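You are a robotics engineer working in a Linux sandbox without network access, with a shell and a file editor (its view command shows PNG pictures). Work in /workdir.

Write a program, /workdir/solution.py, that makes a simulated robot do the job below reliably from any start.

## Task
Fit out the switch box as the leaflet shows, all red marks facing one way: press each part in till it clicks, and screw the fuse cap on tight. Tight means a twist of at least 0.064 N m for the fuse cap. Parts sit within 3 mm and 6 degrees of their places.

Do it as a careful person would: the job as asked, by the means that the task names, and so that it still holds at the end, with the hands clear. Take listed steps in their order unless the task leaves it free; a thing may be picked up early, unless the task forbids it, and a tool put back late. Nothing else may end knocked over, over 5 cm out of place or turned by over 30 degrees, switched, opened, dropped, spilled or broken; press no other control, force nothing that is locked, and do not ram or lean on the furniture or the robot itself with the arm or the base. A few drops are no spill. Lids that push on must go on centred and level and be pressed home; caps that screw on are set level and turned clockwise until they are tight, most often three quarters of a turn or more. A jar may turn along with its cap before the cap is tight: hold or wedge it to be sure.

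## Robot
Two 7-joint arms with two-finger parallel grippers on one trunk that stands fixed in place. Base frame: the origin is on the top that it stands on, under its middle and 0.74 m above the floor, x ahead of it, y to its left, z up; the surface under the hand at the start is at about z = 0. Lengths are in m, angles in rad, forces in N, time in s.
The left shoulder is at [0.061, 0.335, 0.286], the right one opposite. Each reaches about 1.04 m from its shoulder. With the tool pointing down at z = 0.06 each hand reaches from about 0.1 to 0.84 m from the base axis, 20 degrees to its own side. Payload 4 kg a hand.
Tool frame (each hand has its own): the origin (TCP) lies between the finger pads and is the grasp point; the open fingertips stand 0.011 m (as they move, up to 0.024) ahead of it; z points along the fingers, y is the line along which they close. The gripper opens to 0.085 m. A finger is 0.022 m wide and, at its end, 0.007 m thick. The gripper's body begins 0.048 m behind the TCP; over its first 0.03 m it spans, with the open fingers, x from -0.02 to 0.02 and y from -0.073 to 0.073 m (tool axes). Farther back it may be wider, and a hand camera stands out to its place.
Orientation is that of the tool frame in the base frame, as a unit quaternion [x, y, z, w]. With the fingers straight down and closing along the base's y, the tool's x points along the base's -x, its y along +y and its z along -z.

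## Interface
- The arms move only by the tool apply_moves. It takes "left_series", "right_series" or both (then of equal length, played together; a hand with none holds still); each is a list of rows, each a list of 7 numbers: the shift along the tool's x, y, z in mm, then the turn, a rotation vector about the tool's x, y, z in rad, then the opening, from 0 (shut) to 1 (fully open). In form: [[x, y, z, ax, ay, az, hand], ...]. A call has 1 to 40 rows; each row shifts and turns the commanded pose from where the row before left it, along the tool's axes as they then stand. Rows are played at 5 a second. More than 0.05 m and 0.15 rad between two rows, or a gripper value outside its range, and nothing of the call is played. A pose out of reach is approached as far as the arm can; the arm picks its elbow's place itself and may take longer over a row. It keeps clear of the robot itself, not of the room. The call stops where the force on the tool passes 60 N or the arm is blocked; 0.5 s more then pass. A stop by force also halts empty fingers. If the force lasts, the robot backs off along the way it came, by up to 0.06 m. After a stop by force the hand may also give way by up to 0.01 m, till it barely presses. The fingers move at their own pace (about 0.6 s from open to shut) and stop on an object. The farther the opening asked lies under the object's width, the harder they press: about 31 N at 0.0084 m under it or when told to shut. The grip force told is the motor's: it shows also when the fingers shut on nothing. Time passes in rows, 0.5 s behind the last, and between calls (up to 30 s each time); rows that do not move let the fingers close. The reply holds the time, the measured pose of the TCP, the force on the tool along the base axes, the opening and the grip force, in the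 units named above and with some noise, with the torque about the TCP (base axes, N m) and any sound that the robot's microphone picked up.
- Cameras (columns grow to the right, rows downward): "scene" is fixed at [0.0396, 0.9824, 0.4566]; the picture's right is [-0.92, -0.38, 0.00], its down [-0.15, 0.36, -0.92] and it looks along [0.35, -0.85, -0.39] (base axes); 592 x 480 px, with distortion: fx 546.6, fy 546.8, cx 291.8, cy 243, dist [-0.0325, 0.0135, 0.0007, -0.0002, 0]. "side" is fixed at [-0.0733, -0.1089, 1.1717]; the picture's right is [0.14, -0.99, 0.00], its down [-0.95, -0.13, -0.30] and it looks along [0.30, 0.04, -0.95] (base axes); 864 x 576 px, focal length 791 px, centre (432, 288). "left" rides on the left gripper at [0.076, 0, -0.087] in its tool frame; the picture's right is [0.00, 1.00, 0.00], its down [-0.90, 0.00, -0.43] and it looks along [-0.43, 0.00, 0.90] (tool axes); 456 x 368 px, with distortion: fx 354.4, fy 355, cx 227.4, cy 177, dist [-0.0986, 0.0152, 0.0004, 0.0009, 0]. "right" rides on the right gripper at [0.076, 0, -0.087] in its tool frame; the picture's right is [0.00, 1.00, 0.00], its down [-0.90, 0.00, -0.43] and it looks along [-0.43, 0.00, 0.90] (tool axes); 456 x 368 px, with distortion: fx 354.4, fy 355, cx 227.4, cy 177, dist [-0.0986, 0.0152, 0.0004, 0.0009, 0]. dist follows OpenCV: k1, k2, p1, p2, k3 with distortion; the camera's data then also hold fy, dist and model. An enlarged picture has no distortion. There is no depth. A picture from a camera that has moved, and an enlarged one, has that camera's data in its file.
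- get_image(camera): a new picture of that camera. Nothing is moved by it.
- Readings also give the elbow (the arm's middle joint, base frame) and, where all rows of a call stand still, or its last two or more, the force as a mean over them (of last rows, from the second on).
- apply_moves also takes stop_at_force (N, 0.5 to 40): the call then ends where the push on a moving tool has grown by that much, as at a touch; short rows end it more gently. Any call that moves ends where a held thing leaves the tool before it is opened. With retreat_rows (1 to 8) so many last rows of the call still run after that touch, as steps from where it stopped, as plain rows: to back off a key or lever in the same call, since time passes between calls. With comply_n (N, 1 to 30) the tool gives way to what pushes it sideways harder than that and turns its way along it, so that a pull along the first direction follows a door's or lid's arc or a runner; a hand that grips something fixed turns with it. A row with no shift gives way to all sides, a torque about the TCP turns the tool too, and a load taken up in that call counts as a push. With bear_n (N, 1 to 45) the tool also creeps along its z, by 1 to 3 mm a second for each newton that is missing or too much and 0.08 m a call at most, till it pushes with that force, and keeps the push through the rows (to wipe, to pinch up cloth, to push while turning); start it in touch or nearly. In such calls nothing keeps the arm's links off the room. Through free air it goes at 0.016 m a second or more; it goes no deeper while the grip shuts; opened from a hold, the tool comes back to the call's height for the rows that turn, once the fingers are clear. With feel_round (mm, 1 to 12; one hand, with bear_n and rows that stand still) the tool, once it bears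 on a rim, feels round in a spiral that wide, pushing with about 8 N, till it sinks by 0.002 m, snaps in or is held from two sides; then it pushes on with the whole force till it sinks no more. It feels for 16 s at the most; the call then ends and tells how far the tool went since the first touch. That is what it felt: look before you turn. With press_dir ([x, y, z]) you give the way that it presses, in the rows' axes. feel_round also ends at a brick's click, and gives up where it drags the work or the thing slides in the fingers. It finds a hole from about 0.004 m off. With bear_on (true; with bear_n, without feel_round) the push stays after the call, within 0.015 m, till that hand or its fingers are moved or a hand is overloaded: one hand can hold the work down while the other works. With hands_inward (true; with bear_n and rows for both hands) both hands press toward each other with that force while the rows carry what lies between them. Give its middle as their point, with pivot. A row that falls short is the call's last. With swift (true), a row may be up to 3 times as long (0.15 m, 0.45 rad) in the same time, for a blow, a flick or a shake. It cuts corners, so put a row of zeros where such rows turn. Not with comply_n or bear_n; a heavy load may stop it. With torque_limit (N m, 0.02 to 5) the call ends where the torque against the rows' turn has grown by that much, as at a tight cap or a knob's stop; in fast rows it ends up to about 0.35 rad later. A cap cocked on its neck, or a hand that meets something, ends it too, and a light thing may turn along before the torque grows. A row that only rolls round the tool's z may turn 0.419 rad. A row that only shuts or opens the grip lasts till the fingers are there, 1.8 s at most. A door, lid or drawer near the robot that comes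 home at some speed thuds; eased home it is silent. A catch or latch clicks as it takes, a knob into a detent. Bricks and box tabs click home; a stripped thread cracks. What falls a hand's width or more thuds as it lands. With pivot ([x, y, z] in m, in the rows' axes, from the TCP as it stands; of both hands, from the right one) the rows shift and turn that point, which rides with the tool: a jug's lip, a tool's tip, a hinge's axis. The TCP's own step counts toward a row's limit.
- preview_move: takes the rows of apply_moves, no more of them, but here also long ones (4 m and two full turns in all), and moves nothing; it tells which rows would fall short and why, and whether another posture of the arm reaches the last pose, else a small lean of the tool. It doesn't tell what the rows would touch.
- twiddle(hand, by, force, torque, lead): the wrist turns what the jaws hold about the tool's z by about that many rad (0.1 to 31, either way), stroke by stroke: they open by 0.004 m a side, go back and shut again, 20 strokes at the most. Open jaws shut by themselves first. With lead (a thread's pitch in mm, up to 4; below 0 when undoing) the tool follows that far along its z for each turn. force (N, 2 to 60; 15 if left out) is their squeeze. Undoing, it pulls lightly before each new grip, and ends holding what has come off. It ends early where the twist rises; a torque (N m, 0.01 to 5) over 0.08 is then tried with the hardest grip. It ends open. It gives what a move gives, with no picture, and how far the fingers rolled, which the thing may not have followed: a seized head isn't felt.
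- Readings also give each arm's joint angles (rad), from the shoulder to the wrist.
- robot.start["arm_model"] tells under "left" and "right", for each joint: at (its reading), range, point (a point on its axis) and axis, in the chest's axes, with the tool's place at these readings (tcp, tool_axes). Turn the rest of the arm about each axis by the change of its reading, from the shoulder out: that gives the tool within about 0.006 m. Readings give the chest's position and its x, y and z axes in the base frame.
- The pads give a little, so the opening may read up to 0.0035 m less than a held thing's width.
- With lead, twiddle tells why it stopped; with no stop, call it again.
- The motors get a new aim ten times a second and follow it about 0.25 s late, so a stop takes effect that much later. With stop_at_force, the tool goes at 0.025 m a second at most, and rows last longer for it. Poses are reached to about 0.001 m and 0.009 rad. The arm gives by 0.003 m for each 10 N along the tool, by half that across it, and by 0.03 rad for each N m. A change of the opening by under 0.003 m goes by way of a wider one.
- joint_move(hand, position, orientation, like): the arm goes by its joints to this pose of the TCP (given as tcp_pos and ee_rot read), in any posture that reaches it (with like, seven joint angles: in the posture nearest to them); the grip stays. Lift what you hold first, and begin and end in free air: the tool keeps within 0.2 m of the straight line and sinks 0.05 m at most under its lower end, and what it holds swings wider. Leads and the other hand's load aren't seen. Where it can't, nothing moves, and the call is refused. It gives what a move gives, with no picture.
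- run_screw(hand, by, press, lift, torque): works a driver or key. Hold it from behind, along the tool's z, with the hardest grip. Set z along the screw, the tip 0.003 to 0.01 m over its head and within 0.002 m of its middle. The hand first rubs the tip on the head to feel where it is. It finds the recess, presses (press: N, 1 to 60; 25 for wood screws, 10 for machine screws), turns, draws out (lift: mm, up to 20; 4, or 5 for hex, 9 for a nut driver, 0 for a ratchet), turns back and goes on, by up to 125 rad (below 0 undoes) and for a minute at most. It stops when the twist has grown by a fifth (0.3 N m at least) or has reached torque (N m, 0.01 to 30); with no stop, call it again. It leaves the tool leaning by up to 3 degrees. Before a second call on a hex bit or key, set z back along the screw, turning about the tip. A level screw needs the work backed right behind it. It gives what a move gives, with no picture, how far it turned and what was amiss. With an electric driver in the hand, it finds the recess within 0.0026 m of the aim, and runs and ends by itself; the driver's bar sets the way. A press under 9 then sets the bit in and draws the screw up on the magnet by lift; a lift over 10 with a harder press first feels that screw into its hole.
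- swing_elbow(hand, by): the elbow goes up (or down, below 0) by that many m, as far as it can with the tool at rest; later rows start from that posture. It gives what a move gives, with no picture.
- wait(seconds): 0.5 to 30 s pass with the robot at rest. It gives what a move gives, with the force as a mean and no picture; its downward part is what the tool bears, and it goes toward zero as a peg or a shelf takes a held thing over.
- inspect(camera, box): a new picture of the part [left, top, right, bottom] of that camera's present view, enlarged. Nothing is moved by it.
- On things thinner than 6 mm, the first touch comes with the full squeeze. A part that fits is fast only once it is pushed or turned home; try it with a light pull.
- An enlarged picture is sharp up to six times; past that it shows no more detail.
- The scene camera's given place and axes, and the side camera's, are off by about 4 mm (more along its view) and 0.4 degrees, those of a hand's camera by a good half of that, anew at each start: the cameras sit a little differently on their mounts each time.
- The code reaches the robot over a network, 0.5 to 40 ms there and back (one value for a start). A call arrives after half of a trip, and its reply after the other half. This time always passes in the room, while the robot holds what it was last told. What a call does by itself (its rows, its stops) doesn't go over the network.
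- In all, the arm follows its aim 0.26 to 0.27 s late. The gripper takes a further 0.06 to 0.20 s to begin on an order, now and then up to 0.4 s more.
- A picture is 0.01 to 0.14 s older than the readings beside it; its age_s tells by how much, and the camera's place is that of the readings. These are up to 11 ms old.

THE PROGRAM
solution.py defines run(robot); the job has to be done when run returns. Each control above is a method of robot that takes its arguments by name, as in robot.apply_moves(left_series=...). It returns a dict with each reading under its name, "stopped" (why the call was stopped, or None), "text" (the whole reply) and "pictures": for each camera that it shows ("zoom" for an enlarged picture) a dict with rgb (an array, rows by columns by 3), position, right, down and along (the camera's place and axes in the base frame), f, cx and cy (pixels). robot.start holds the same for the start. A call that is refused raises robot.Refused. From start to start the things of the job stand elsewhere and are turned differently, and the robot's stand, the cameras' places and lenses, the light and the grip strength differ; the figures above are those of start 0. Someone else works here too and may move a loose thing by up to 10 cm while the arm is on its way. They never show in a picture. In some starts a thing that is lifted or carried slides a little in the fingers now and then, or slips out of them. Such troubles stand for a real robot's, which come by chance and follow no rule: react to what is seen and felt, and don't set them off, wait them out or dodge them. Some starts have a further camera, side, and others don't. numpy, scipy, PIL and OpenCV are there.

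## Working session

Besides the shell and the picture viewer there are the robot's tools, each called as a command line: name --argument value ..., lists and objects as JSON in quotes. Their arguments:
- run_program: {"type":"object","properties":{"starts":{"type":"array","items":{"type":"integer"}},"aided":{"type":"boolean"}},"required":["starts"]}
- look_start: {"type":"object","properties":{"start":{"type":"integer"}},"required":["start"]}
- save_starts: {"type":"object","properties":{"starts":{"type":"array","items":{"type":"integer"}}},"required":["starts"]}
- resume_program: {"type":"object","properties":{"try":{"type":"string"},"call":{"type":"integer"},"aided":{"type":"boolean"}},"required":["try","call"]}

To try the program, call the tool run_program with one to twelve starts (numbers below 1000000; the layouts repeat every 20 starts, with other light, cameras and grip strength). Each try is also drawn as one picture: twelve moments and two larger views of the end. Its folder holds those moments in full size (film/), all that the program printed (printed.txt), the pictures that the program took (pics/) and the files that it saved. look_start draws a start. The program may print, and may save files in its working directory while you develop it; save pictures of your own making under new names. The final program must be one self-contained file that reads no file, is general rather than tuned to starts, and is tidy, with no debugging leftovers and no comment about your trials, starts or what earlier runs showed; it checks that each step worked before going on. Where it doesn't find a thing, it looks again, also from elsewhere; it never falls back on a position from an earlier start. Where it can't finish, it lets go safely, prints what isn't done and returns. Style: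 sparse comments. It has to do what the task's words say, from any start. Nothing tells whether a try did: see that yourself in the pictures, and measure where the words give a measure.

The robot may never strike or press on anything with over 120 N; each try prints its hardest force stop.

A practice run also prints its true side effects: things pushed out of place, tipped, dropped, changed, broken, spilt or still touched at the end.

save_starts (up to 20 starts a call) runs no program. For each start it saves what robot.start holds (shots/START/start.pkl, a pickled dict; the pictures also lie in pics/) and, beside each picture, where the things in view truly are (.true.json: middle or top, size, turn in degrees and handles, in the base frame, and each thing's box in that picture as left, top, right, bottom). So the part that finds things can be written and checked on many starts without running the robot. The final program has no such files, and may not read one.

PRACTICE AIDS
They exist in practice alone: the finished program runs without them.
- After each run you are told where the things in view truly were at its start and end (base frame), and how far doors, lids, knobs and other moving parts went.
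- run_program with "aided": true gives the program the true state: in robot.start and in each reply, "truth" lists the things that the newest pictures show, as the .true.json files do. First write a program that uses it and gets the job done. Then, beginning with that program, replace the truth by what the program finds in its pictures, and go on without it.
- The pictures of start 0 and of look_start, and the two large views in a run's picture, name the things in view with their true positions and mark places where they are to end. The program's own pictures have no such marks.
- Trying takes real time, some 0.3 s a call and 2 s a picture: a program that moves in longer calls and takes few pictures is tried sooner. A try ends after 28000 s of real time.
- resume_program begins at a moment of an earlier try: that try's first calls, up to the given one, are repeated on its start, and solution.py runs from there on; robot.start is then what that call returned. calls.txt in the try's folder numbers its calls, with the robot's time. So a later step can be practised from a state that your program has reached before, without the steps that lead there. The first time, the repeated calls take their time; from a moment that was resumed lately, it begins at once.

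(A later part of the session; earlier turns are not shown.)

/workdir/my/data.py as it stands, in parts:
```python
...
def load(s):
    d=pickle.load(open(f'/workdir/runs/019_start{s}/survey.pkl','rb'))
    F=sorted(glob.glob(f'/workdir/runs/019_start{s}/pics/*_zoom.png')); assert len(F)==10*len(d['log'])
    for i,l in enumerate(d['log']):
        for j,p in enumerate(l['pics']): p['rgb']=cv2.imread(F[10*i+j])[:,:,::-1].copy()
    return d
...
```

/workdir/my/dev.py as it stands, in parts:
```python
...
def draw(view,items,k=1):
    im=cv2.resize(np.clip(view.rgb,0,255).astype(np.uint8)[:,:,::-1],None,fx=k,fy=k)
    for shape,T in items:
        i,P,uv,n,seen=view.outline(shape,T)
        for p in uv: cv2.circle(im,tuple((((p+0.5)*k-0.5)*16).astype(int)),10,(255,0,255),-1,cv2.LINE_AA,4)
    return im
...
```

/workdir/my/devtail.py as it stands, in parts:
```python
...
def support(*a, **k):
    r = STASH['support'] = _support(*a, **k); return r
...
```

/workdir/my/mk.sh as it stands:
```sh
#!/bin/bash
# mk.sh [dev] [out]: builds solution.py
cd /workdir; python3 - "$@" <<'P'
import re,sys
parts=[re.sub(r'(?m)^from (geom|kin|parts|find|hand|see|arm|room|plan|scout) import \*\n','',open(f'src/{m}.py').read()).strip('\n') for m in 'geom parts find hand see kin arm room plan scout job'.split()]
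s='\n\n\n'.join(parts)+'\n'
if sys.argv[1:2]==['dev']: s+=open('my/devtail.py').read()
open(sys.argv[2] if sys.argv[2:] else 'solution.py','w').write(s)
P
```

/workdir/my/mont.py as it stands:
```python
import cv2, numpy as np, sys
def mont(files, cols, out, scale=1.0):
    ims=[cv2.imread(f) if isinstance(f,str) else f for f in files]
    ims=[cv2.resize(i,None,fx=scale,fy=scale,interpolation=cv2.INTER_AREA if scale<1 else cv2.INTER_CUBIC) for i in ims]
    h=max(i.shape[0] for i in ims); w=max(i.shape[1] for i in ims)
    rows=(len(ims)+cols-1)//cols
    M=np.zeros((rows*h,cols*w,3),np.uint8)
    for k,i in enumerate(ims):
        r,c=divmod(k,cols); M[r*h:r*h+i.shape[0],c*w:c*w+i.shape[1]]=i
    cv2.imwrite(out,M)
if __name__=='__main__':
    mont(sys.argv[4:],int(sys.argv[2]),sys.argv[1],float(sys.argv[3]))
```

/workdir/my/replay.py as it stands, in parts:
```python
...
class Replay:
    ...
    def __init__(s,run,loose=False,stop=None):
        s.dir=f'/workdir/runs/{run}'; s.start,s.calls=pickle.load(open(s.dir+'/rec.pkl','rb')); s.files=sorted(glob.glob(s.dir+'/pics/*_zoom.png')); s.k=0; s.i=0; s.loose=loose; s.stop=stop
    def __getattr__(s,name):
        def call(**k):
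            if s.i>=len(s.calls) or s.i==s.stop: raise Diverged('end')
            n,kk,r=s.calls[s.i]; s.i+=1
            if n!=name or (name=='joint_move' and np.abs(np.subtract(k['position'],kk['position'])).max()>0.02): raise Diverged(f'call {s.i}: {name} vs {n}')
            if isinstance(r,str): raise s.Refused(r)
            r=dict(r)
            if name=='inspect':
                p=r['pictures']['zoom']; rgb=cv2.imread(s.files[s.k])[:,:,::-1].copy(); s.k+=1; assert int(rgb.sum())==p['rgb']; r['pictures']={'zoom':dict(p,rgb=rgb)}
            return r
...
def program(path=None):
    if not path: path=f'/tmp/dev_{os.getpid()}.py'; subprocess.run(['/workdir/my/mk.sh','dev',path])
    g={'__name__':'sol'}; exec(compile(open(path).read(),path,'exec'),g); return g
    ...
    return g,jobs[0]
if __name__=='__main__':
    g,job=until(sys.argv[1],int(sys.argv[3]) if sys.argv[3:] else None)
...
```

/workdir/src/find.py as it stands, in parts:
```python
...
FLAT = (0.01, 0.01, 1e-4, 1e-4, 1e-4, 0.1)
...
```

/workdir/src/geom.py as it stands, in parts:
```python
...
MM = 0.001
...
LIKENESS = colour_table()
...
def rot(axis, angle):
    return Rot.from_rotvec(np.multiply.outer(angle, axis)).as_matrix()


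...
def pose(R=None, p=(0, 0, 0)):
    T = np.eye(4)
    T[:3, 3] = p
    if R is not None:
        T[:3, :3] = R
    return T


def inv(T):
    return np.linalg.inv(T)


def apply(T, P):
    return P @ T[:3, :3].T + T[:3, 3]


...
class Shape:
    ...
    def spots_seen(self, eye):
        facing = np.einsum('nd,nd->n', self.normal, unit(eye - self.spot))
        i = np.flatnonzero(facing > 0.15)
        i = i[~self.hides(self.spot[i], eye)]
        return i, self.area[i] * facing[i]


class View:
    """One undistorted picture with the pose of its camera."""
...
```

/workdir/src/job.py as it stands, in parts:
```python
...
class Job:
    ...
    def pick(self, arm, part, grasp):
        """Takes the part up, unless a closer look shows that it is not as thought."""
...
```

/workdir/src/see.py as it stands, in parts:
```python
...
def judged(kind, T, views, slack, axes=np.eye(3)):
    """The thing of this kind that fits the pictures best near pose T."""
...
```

View /tmp/m.png

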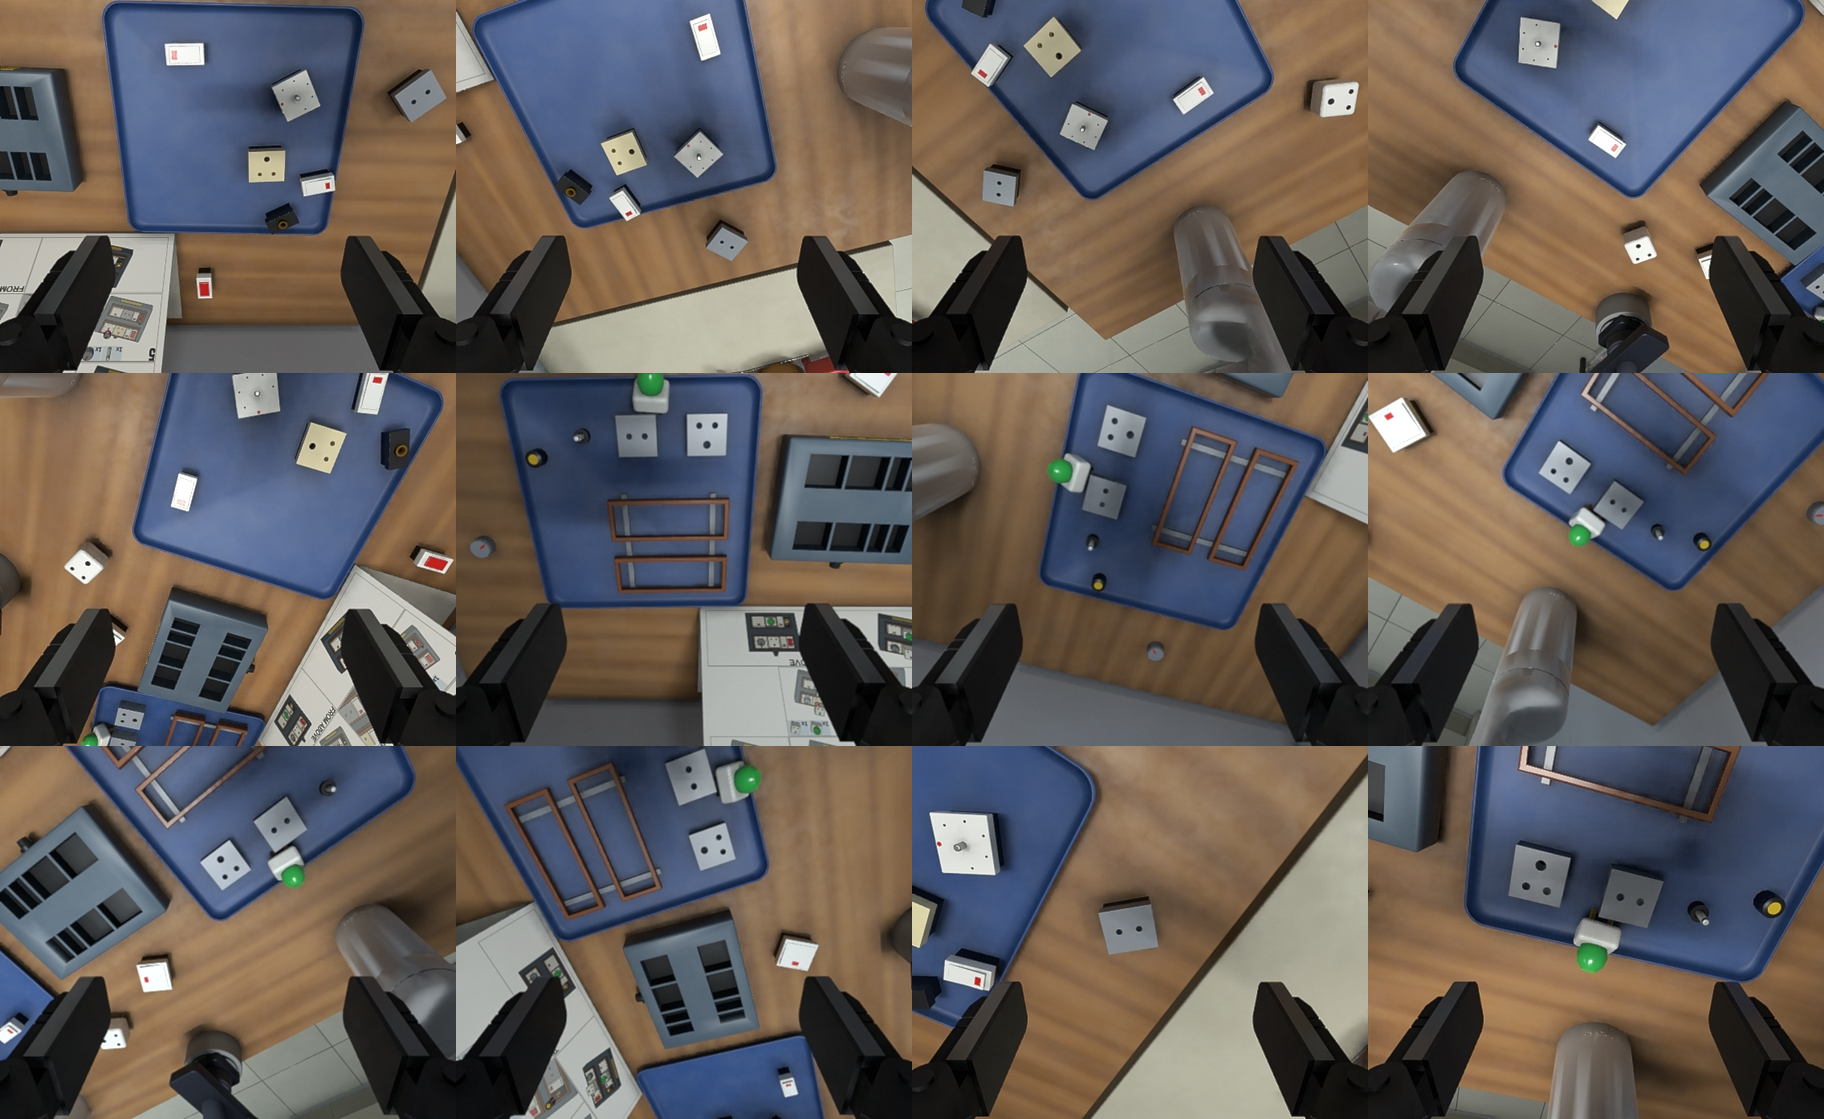

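```bash
cd /workdir && cut -c1-200 runs/021_start0/log.txt | awk '($1>=306 && $1<=312) || ($1>=472 && $1<=481) || $1>=699' | sed -e 's/stopped in row \([0-9]*\) (\(left\|right\) hand): the force.*/STOP \1/' | head -100; cd runs/021_start0/pics; python3 ../../../my/mont.py /tmp/m.png 4 1 $(ls *_zoom.png | awk -F_ '$1>=700 && $1<=770' | head -24); ls *_zoom.png | awk -F_ '$1>=700 && $1<=770' | head -24 | tr '\n' ' '
```

```text
 306  659.1 pick True gap 45.2
 308  665.1 held [-1.   0.1  0.3] [ 0.  -0.7  0. ] fit 0.58 0.59
 309  665.1 box [-0.5  1.3  0. ] [0.  0.  0.2] sup 0.76 2055
 311  666.8 held [-0.5  0.  -0.1] [-0.  -0.1  0. ] fit 0.62 0.64
 312  666.8 box [0.7 0.3 0.1] [-0.   0.   0.2] sup 0.70 1396
 312  666.8 TROUBLE the narrow switch cannot be fitted as it is held
 472  920.8 pick True gap 58.4
 474  924.0 held [0.  0.7 0.4] [-0.  -0.3  0.1] fit 0.66 0.63
 475  924.0 box [ 0.  -0.2 -0.1] [ 0.  -0.   0.1] sup 0.76 2575
 477  925.7 held [-0.2  0.3  0.2] [ 0.   0.1 -0. ] fit 0.68 0.68
 478  925.7 box [-0.4 -0.6  0.1] [ 0. -0.  0.] sup 0.85 1712
 479  926.9 over [ 0.  -0.1 14.8] [-0.2  0.1 -0.3]
 480  929.8    apply l {'stop_at_force': 5} [395.3 -32.3  66.5] F [-0.4, -1.0, 1.4] gap 0.0584 
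 481  931.6    apply l {'bear_n': 18} [394.9 -32.5  65. ] F [-5.5, 4.3, 18.3] gap 0.0584 heard: snap
 481  931.6 in True [-0.4  0.3 -0.7] [ 0.1  0.2 -0.3]
 699 1401.2 pick True gap 59.0
 701 1404.2 held [-4.6  0.4  0.4] [-0.   0.7 -0.2] fit 0.57 0.66
 702 1404.2 box [0.1 2.  0.1] [-0.  -0.   0.3] sup 0.72 3216
 704 1406.1 held [-0.4  0.3  0.5] [-0.   0.  -0.1] fit 0.65 0.66
 705 1406.1 box [0.2 0.3 0.1] [-0.  -0.   0.1] sup 0.84 1883
 706 1407.5 over [ 0.3  0.1 14.8] [-0.1 -0.3 -0.3]
 707 1410.1    apply r {'stop_at_force': 5} [310.8 -23.3  73.1] F [-1.1, 0.4, -0.1] gap 0.059 STOP 10
 708 1411.9    apply r {'bear_n': 18} [311.2 -23.1  72.5] F [-1.2, -2.6, 18.0] gap 0.059 
 708 1411.9 in False [ 0.3 -0.2  6.3] [-0.2  0.1  0.3]
 711 1413.8 held [-0.5  0.  -1. ] [-0.  -3.5  0.2] fit 0.59 0.63
 712 1413.8 box [ 0.2 -0.6  0. ] [-0.   0.  -0.2] sup 0.69 3135
 714 1416.0 held [-0.3  0.1 -0.2] [-0.  -1.4 -0. ] fit 0.58 0.61
 715 1416.0 box [-0.1  0.6  0.1] [-0.  -0.   0.2] sup 0.88 1819
 716 1417.6 over [ 0.4  0.4 14.8] [ 0.1 -0.  -0.2]
 717 1420.1    apply r {'stop_at_force': 5} [311.1 -24.7  72.4] F [-0.3, -0.2, 0.9] gap 0.059 STOP 10
 718 1421.8    apply r {'bear_n': 18} [311.2 -24.4  72. ] F [-1.2, -3.2, 16.8] gap 0.059 
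 718 1421.8 in False [ 0.5 -0.3  6.4] [-0.2 -0.3 -0.1]
 721 1423.8 held [ 4.9 -0.1 -0.3] [-0.  -5.5 -0.1] fit 0.55 0.64
 722 1423.8 box [-0.3 -0.3  0. ] [-0.  -0.  -0.2] sup 0.74 3187
 724 1426.1 held [ 0.2 -0.1 -0.1] [-0.   0.7 -0. ] fit 0.61 0.61
 725 1426.1 box [0.2 0.1 0.1] [-0.  0. -0.] sup 0.91 1838
 726 1427.4 over [ 0.5 -0.2 14.1] [ 0.1  0.1 -0.2]
 727 1430.3    apply r {'stop_at_force': 5} [310.9 -31.6  65.4] F [-0.4, 0.7, 1.0] gap 0.059 
 728 1432.1    apply r {'bear_n': 18} [310.9 -31.2  63.7] F [-2.5, -3.1, 16.5] gap 0.059 heard: snap
 728 1432.1 in True [ 0.3  0.  -1. ] [ 0.5 -0.3 -0. ]
 730 1434.1 eased [-0.4 -1.3 11.5]
 734 1437.6 seated True [-0.   0.4  0.6] [ 0.1 -0.  -0. ] fit 0.65
 734 1437.6 done frame clicks 10
 734 1437.6 == fuse
 734 1437.6 plan direct None
 734 1437.6 plan STAGE None
 734 1437.6 plan STAGE None
 734 1437.6 DOUBT [ 458.4 -330.    12. ]
 734 1437.6 TROUBLE no way to grip the fuse
 734 1437.6 plan direct None
 734 1437.6 plan STAGE None
 734 1437.6 plan STAGE None
 734 1437.6 DOUBT [ 474.6 -329.6   11.4]
 734 1437.6 TROUBLE no way to grip the fuse
 734 1437.6 plan direct right cost 0.7 lean 8 goal [313.3  33.6  41.5]
 737 1455.2 add fuse mid [ 273.8 -378.6   19.9] yaw 7.3 tilt 0.0 fit 0.85 v1
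 737 1455.2 examined fuse -> [0.5 1.9 0. ] [ 0.   0.  -0.2]
 740 1455.2 add fuse cap mid [  68.9 -384.5   16.3] yaw 98.9 tilt 111.3 fit 0.40 v1
 743 1462.1    apply r {'stop_at_force': 5} [ 276.6 -378.4   49. ] F [-0.6, -0.6, -0.5] gap 0.0261 
 745 1464.8 pick True gap 6.4
 747 1468.4 held [-5.9  0.   9.5] [-0.   5.7  0. ] fit 0.59 0.77
 748 1468.4 box [-0.4  0.2 -0. ] [-0.   0.  -0.1] sup 0.64 4264
 750 1470.1 held [-0.1  0.  -0.1] [-0.  0.  0.] fit 0.80 0.75
 751 1470.1 box [ 0.1  0.2 -0. ] [ 0. -0.  0.] sup 0.72 2651
 752 1471.2 over [-0.3  0.1 21.7] [-0.  -0.  -0.1]
 753 1474.1    apply r {'stop_at_force': 5} [322.2  46.7 104.4] F [1.1, -0.1, 1.0] gap 0.0064 STOP 12
 753 1474.1 in False [ 0.5 -0.3 10.8] [-0.  -0.  -0.1]
 756 1476.1 held [-9.   0.  10.2] [ 0.  -2.3 -0. ] fit 0.69 0.79
 757 1476.1 box [ 0.2 -0.1 -0.1] [ 0. -0. -0.] sup 0.69 4349
 759 1477.7 held [-0.  0.  0.] [-0.  -0.1  0. ] fit 0.85 0.83
 760 1477.7 box [ 0.  -0.1 -0. ] [ 0. -0.  0.] sup 0.72 2859
 761 1478.9 over [-0.8 -0.1 21.7] [-0.1  0.2 -0.1]
 762 1482.8    apply r {'stop_at_force': 5} [326.9  55.3 103. ] F [0.0, 0.6, 0.4] gap 0.0064 
 762 1482.8 in True [-0.2  1.   0.7] [-0.1  0.2 -0.1]
 764 1484.9 eased [ 1.1 -0.2  0.8]
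 767 1487.4 seated False [-0.1  0.1 -0.2] [-0. -0. -0.] fit 0.36
 767 1487.4 DOUBT [361.6 -30.2  32.8]
 767 1487.4 TROUBLE the fuse is not at its seat
 767 1487.4 plan direct None
 767 1487.4 plan STAGE None
 767 1487.4 plan STAGE None
 767 1487.4 DOUBT [ 395.6 -331.3   12. ]
 767 1487.4 TROUBLE no way to grip the fuse
 767 1487.4 plan direct right cost 3.1 lean 60 goal [313.6  33.8  47.3]
 767 1487.4 plan STAGE right cost 3.2 lean 45 goal [200. -40.   0.]
 770 1501.3 add fuse mid [ 435.6 -330.3   19.9] yaw 7.2 tilt 0.0 fit 0.81 v1
 770 1501.3 examined fuse -> [ 4.7 -2.1  0.8] [-17.3 -61.   -2.5]
 774 1501.3 pick False gap 85.1
 774 1501.3 plan direct right cost 0.0 lean 0 goal [313.6  33.8  41.3]
 776 1505.8 add fuse mid [ 423.7 -331.1   15.5] yaw -150.3 tilt 60.7 fit 0.90 v2
 776 1505.8 examined fuse -> [-1.7  0.8  3.7] [18.3 57.9  1.2]
 782 1505.8 pick False gap 85.1
 782 1505.8 plan direct right cost 3.0 lean 60 goal [313.6  33.8  47.3]
 782 1505.8 plan STAGE right cost 2.8 lean 45 goal [200. -40.   0.]
 784 1515.2 add fuse mid [ 421.9 -331.1   15. ] yaw 40.3 tilt 72.7 fit 0.87 v3
 784 1515.2 examined fuse -> [-1.9  0.6  1.6] [ 4.  11.3 -0.1]
 787 1515.2 pick False gap 85.1
 787 1515.2 plan direct right cost 4.1 lean 60 goal [313.6  33.8  47.3]
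 787 1515.2 plan STAGE None
 789 1525.0 add fuse mid [ 410.9 -330.9   19.9] yaw 12.9 tilt 0.0 fit 0.82 v1
702_zoom.png 705_zoom.png 707_zoom.png 710_zoom.png 711_zoom.png 712_zoom.png 714_zoom.png 716_zoom.png 717_zoom.png 718_zoom.png 719_zoom.png 721_zoom.png 722_zoom.png 725_zoom.png 726_zoom.png 727_zoom.png 728_zoom.png 731_zoom.png 732_zoom.png 733_zoom.png 734_zoom.png 736_zoom.png 737_zoom.png 739_zoom.png 
```

View /tmp/m.png

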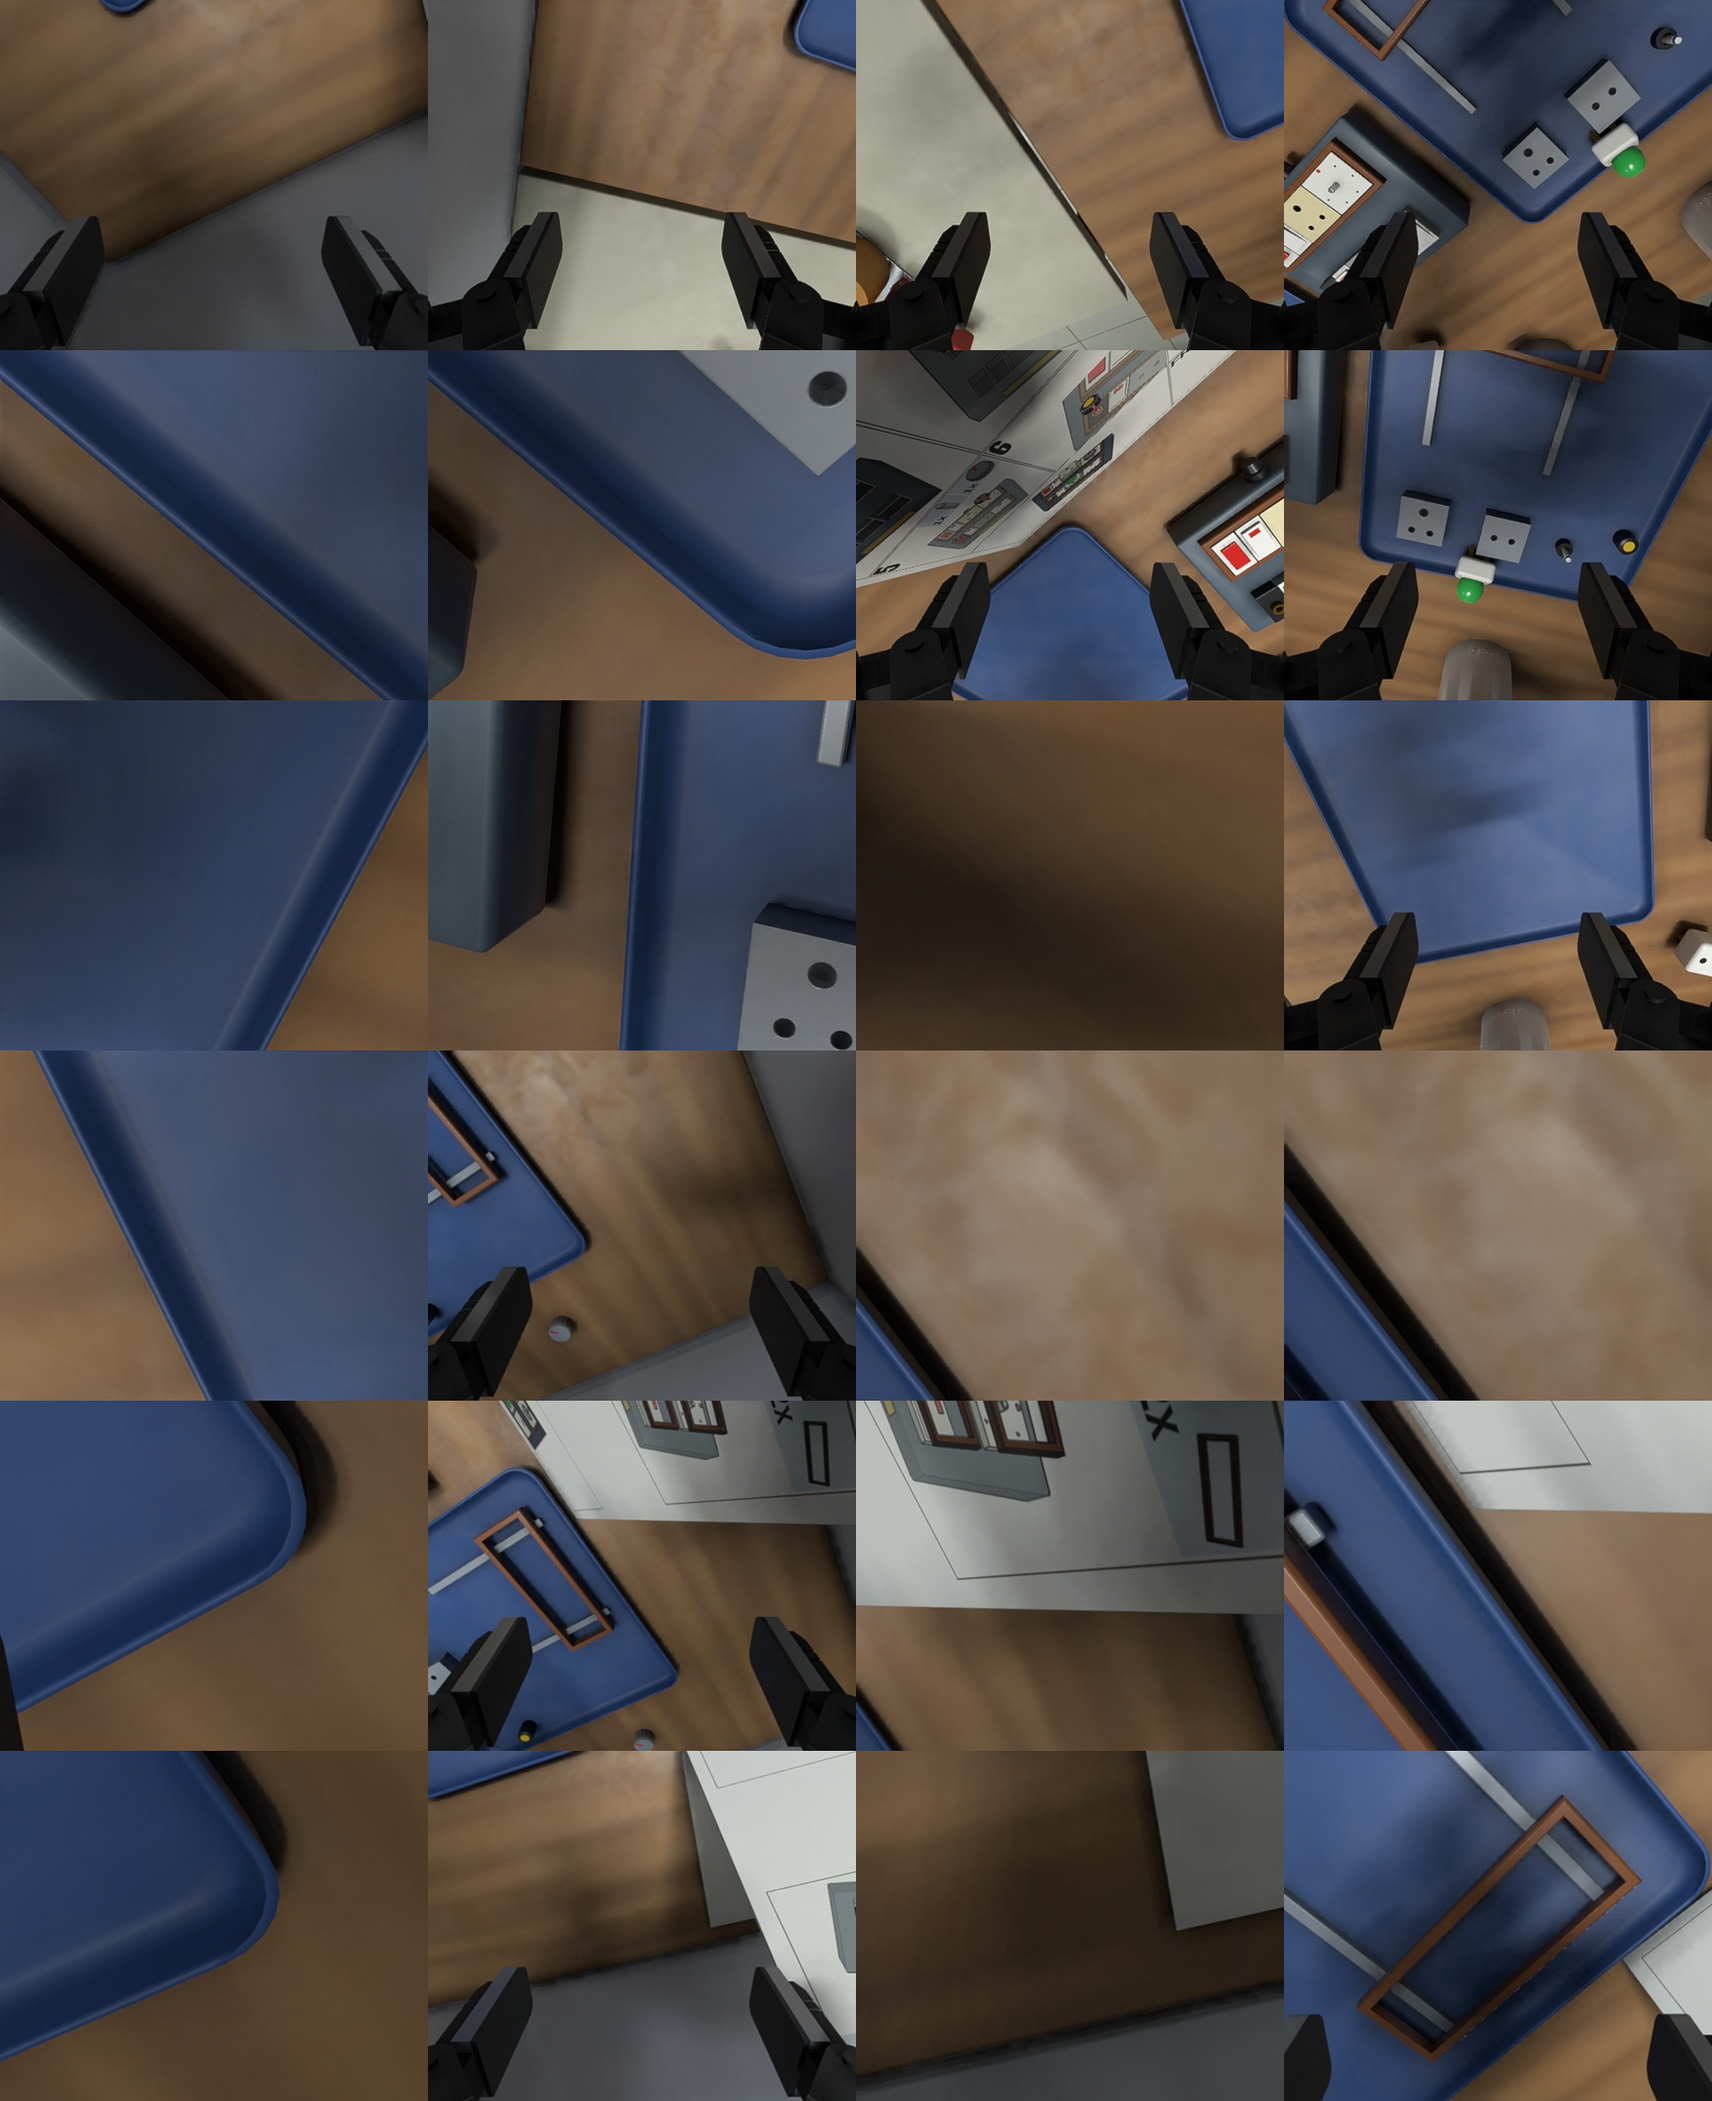

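```bash
cd /workdir && cat > my/rec.py <<'E'
# rec.py RUN cols scale call...: montage of the pictures of these calls (a-b for ranges) in /tmp/m.png
import sys,pickle,glob,cv2,functools,numpy as np
sys.path.insert(0,'/workdir/my')
from mont import mont
@functools.lru_cache(None)
def rec(run):
    start,calls=pickle.load(open(f'/workdir/runs/{run}/rec.pkl','rb'))
    F=sorted(glob.glob(f'/workdir/runs/{run}/pics/*_zoom.png'),key=lambda f:int(f.split('/')[-1].split('_')[0]))
    N=[i+1 for i,c in enumerate(calls) if c[0]=='inspect']
    return start,calls,dict(zip(N,F))
def pic(run,n):
    _,calls,F=rec(run); return dict(calls[n-1][2]['pictures']['zoom'],rgb=cv2.imread(F[n])[:,:,::-1].copy())
if __name__=='__main__':
    F=rec(sys.argv[1])[2]; ims=[]
    for a in sys.argv[4:]:
        lo,hi=(map(int,a.split('-')) if '-' in a else (int(a),)*2)
        for n in range(lo,hi+1):
            if n in F:
                im=cv2.imread(F[n]); k=min(1,400/im.shape[0]); im=cv2.resize(im,None,fx=k,fy=k); cv2.putText(im,str(n),(5,25),0,0.8,(0,255,255),2); ims.append(im)
    mont(ims,int(sys.argv[2]),'/tmp/m.png',float(sys.argv[3]))
E
sed -i "s/s.files=sorted(glob.glob(s.dir+'\/pics\/\*_zoom.png'))/s.files=sorted(glob.glob(s.dir+'\/pics\/*_zoom.png'),key=lambda f:int(f.split('\/')[-1].split('_')[0]))/" my/replay.py
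python3 my/rec.py 021_start0 4 0.9 701-705 711 721 737 747 750 756 759 767
```

```text
(no output)
```

View /tmp/m.png

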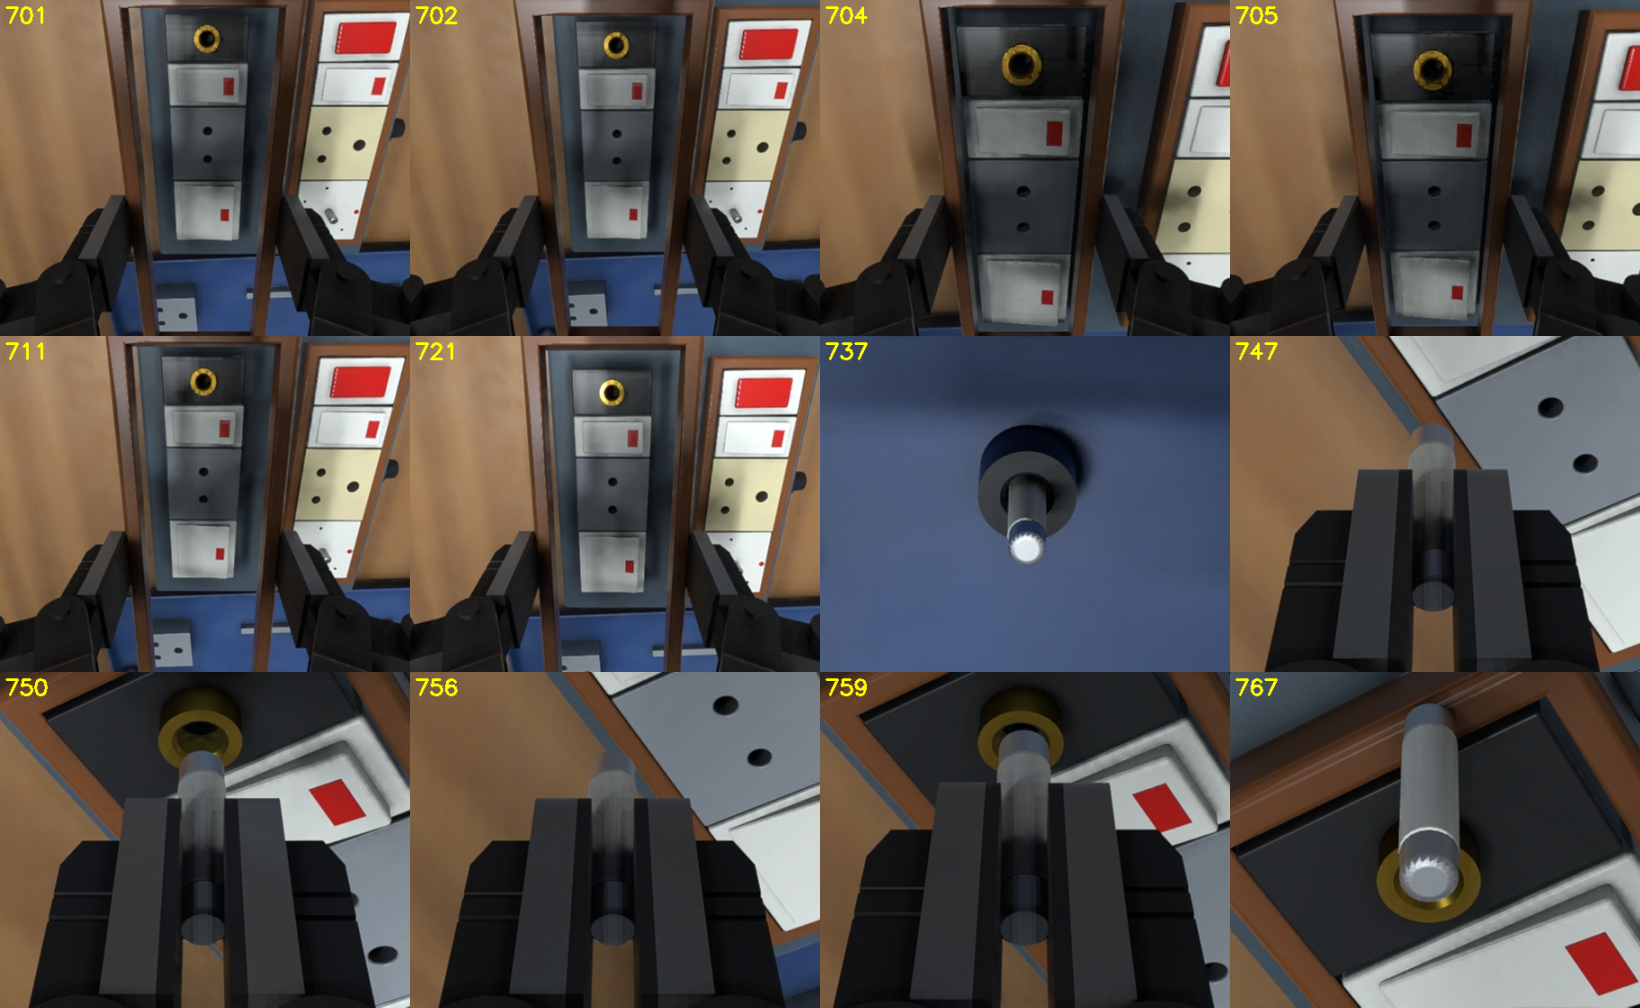

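```bash
cd /workdir && cut -c1-230 runs/021_start9/log.txt | tail -32 | sed -e 's/stopped in row \([0-9]*\) (\(left\|right\) hand): the force.*/STOP \1/'; python3 - <<'E'
import sys; sys.path.insert(0,'my')
from rec import *
s,c,F=rec('021_start9')
N=sorted(F)[-6:]; print(N)
for n in N[-3:]:
    print(n,[ (t['name'],t['centre'],t['yaw'],t['foot_top_z'],{k:v for k,v in t.items() if k not in('name','centre','yaw','foot_top_z','box','size')}) for t in c[n-1][2].get('truth',[]) if 'frame' in t['name'] or 'box' in t['name']])
E
```

```text
 363  667.4 over [ 0.4  0.5 20.7] [ 0.1  0.1 -0.1]
 364  671.3    apply r {'stop_at_force': 5} [221.8   5.6  68.1] F [0.0, -1.5, 2.3] gap 0.0449 
 365  673.1    apply r {'bear_n': 18} [222.    5.3  66.9] F [-0.3, -5.4, 17.4] gap 0.0449 heard: snap
 365  673.1 in True [ 0.9  0.7 -0.1] [ 0.2 -0.2 -0.1]
 367  675.2 eased [-1.  -2.3 10.5]
 371  678.7 seated True [-0.   0.1  0.1] [0.1 0.1 0.1] fit 0.76
 371  678.7 done wide switch clicks 8
 371  678.7 == frame
 371  678.7 plan direct right cost 0.1 lean 0 goal [300.7  64.2  42.2]
 375  684.1 add frame mid [ 470.5 -229.8   16. ] yaw 90.2 tilt 0.0 fit 0.67 v3
 375  684.1 examined frame -> [-0.1  0.1 -0.1] [-0.   0.   0.5]
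 377  684.1 add fuse mid [ 499.5 -280.9   19.8] yaw -8.1 tilt 0.0 fit 0.40 v1
 378  684.1 add fuse mid [ 492.1 -280.    18.3] yaw 92.5 tilt 17.4 fit 0.65 v1
 382  692.1    apply r {'stop_at_force': 5} [ 470.8 -230.    34.7] F [-0.7, 0.3, 0.5] gap 0.0727 
 384  694.4 pick True gap 58.7
 386  697.2 held [ 0.5 -0.2  0.2] [ 0.   0.4 -0.1] fit 0.60 0.60
 387  697.2 box [ 0.1 -0.6  0. ] [-0.   0.   0.1] sup 0.81 2633
 389  699.0 held [ 0.1 -0.1  0.6] [-0. -0.  0.] fit 0.63 0.65
 390  699.0 box [ 0.8 -0.2  0. ] [-0.  0.  0.] sup 0.84 1611
 391  700.2 over [-0.4  0.5 14.7] [ 0.  -0.1 -0.2]
 392  703.2    apply r {'stop_at_force': 5} [300.5  63.3  67.8] F [0.0, 1.2, -0.7] gap 0.0587 
 393  704.9    apply r {'bear_n': 18} [300.6  63.4  65.7] F [-2.8, -2.5, 19.2] gap 0.0587 
 393  704.9 in True [ 0.7 -0.3 -1. ] [ 0.  -0.2 -0.2]
 395  707.0 eased [-2.2 -1.4 13.7]
 399  710.5 seated True [0.4 0.3 0.6] [-0.2  0.2 -0.2] fit 0.66
 399  710.5 PRESS frame
 403  713.2 box [-0.   0.2  0. ] [ 0.   0.  -0.1] sup 0.75 3649
 405  718.5    apply r {'stop_at_force': 4} [300.5  62.7  73.4] F [-0.5, -1.1, 2.1] gap 0.0499 
 406  720.1    apply r {'bear_n': 15} [300.9  63.1  72.7] F [-1.8, -4.4, 15.8] gap 0.0512 
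 407  721.1    apply r  [300.9  63.8  85.9] F [-0.3, 1.1, 1.6] gap 0.0499 stopped in row 3 (right hand): the held thing left the tool; the commanded pose is now the measured one
 407  721.1 TROUBLE stopped in row 3 (right hand): the held thing left the tool; the commanded pose is now the measured one
 409  726.7 end cpu 93
[386, 387, 389, 390, 399, 403]
390 [('switch box', [0.266, 0.061, 0.021], -84.0, [0.0, 0.042], {'tilt': 0}), ('trim frame', [0.386, -0.23, 0.016], -90.0, [0.011, 0.022], {'tilt': 0}), ('trim frame', [0.301, 0.064, 0.065], -84.0, [0.06, 0.071], {'tilt': 0})]
399 [('switch box', [0.266, 0.061, 0.021], -84.0, [0.0, 0.042], {'tilt': 0}), ('trim frame', [0.386, -0.23, 0.016], -90.0, [0.011, 0.022], {'tilt': 0}), ('trim frame', [0.301, 0.063, 0.047], -84.0, [0.042, 0.053], {'tilt': 0})]
403 [('switch box', [0.266, 0.061, 0.021], -84.0, [0.0, 0.042], {'tilt': 0}), ('trim frame', [0.386, -0.23, 0.016], -90.0, [0.011, 0.022], {'tilt': 0}), ('trim frame', [0.301, 0.063, 0.047], -84.0, [0.042, 0.053], {'tilt': 0})]
```

```bash
cd /workdir && cat runs/021_start9/printed.txt | tail; tail -22 runs/021_start9/calls.txt | cut -c1-200; python3 - <<'E'
import sys; sys.path.insert(0,'my')
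from rec import *
s,c,F=rec('021_start9')
print(c[392][2]['text'][:1500]); print([k for k in c[392][2]])
E
grep -n -i -E "frame|snap|pop" runs/020_start9/log.txt | cut -c1-170 | tail -60 | head -50
```

```text
Stopped: stopped in row 3 (right hand): the held thing left the tool; the commanded pose is now the measured one.
Not done: frame, fuse, knob, fuse cap, adaptor, night lamp.
 409  726.7 end cpu 93
388 699.0 s joint_move
389 699.0 s inspect
390 699.4 s inspect
391 700.2 s joint_move
392 703.2 s apply_moves
393 704.9 s apply_moves
394 706.1 s apply_moves
395 707.0 s apply_moves
396 708.4 s apply_moves
397 709.8 s apply_moves
398 710.5 s apply_moves
399 710.6 s inspect
400 711.7 s apply_moves
401 712.4 s apply_moves
402 713.2 s joint_move
403 713.3 s inspect
404 714.6 s joint_move
405 718.5 s apply_moves
406 720.1 s apply_moves
407 721.1 s apply_moves
408 722.2 s apply_moves
409 726.7 s joint_move
t: 704.9
left_tcp_pos: [0.1784, 0.5617, 0.3259]
left_ee_rot: [0.852, 0.524, 0.001, 0.0]
left_contact_force: [1.0, 0.8, 0.3]
left_mean force: [0.15, -0.19, -0.17]
left_ft_torque: [-0.01, 0.02, 0.0]
left_finger_gap: 0.0522
left_grasp_force: 0.1
left_joint angles: [-1.059, -0.113, 0.038, 1.904, 0.005, 1.349, -0.005]
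left_elbow: [0.0325, 0.2929, 0.7051]
right_tcp_pos: [0.3006, 0.0634, 0.0657]
right_ee_rot: [0.671, 0.741, -0.001, 0.001]
right_contact_force: [-2.8, -2.5, 19.2]
right_mean force: [-2.98, -1.48, 15.58]
right_ft_torque: [-0.07, 0.16, 0.0]
right_finger_gap: 0.0587
right_grasp_force: 31.0
right_joint angles: [0.998, 0.668, -0.033, 1.778, 0.035, 0.698, 0.62]
right_elbow: [0.2064, -0.1157, 0.6172]
right joints allow a turn about the tool's z of: [4.712, -3.316]
chest position: [0.0, -0.0001, 0.2859]
chest axes: [[1.0, 0.0, 0.0002], [0.0, 1.0, 0.0], [-0.0002, 0.0, 1.0]]
['stopped', 'text', 't', 'left_tcp_pos', 'left_ee_rot', 'left_contact_force', 'left_mean force', 'left_ft_torque', 'left_finger_gap', 'left_grasp_force', 'left_joint angles', 'left_elbow', 'right_tcp_pos', 'right_ee_rot', 'right_contact_force', 'right_mean force', 'right_ft_torque', 'right_finger_gap', 'right_grasp_force', 'right_joint angles', 'right_elbow', "right joints allow a turn about the tool's z of", 'chest position', 'chest axes', 'truth', 'pictures']grep: runs/020_start9/log.txt: No such file or directory
```

```bash
cd /workdir && export OMP_NUM_THREADS=1 OPENBLAS_NUM_THREADS=1; cat > my/t30.py <<'E'
from dev import *
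from see import *
from rec import pic,rec
M={'l':pose(Rot.from_rotvec(np.radians([-0.1,0,-0.2])).as_matrix(),np.array([0.5,-1.4,-1.8])*MM),'r':pose(Rot.from_rotvec(np.radians([-0.1,0,-0.2])).as_matrix(),np.array([0.3,1.2,0.2])*MM)}
ims=[]
for n,h,p in ((82,'l',(380,-271)),(462,'l',(380,-271)),(686,'r',(466,-270)),(691,'r',(466,-270))):
    v=View(pic('021_start0',n),M[h]); T=pose(rot(Z,np.radians(91.1)),np.array([*p,11])*MM)
    t=judged('frame',T,[v],FLAT); sh=t.shape
    i,area=sh.spots_seen(apply(inv(t.T),v.eye)); P=apply(t.T,sh.spot[i]); steep=sh.normal[i][:,2]<0.5
    c=v.pick(v.colour,P); L=LIKENESS[c,sh.paint[i]+steep]; rgb=np.array([v.pick(v.rgb[...,k],P) for k in range(3)]).T
    tone=np.log(rgb+12)@np.array([[1/3,1,-.5],[1/3,0,1],[1/3,-1,-.5]])
    print(n,t.fit,support(sh,[v],t.T),L[~steep].mean(),L[steep].mean(),np.median(tone[~steep],0),tone[~steep].std(0),np.median(tone[steep],0),tone[steep].std(0))
    im=draw(v,[(sh,t.T)],2); ims.append(im[:700])
mont(ims[1:3],2,'/tmp/m.png',0.9)
E
python3 my/t30.py 2>&1 || (cd my && python3 t30.py)
```

```text
82 0.6795819328772756 (np.float64(0.7929303868964317), np.float64(1191.1859512870967)) 0.5912435 0.5212612 [ 4.117  0.655 -0.034] [0.299 0.118 0.02 ] [ 3.733  0.175 -0.135] [0.215 0.264 0.044]
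462 0.6227254378263588 (np.float64(0.6935842096598096), np.float64(1181.2893800717884)) 0.56452113 0.4411255 [ 4.106  0.508 -0.043] [0.343 0.179 0.023] [ 3.189  0.405 -0.149] [0.23  0.287 0.046]
686 0.7240638611265311 (np.float64(0.8878790013070312), np.float64(1195.4729338116535)) 0.55247796 0.54714787 [ 3.983  0.62  -0.031] [0.283 0.111 0.022] [ 3.819  0.191 -0.131] [0.292 0.267 0.041]
691 0.5944790894283656 (np.float64(0.7053748310727581), np.float64(1105.4496486370733)) 0.4366408 0.7319729 [ 4.067  0.552 -0.035] [0.59  0.205 0.027] [ 3.416  0.374 -0.079] [0.166 0.287 0.039]
```

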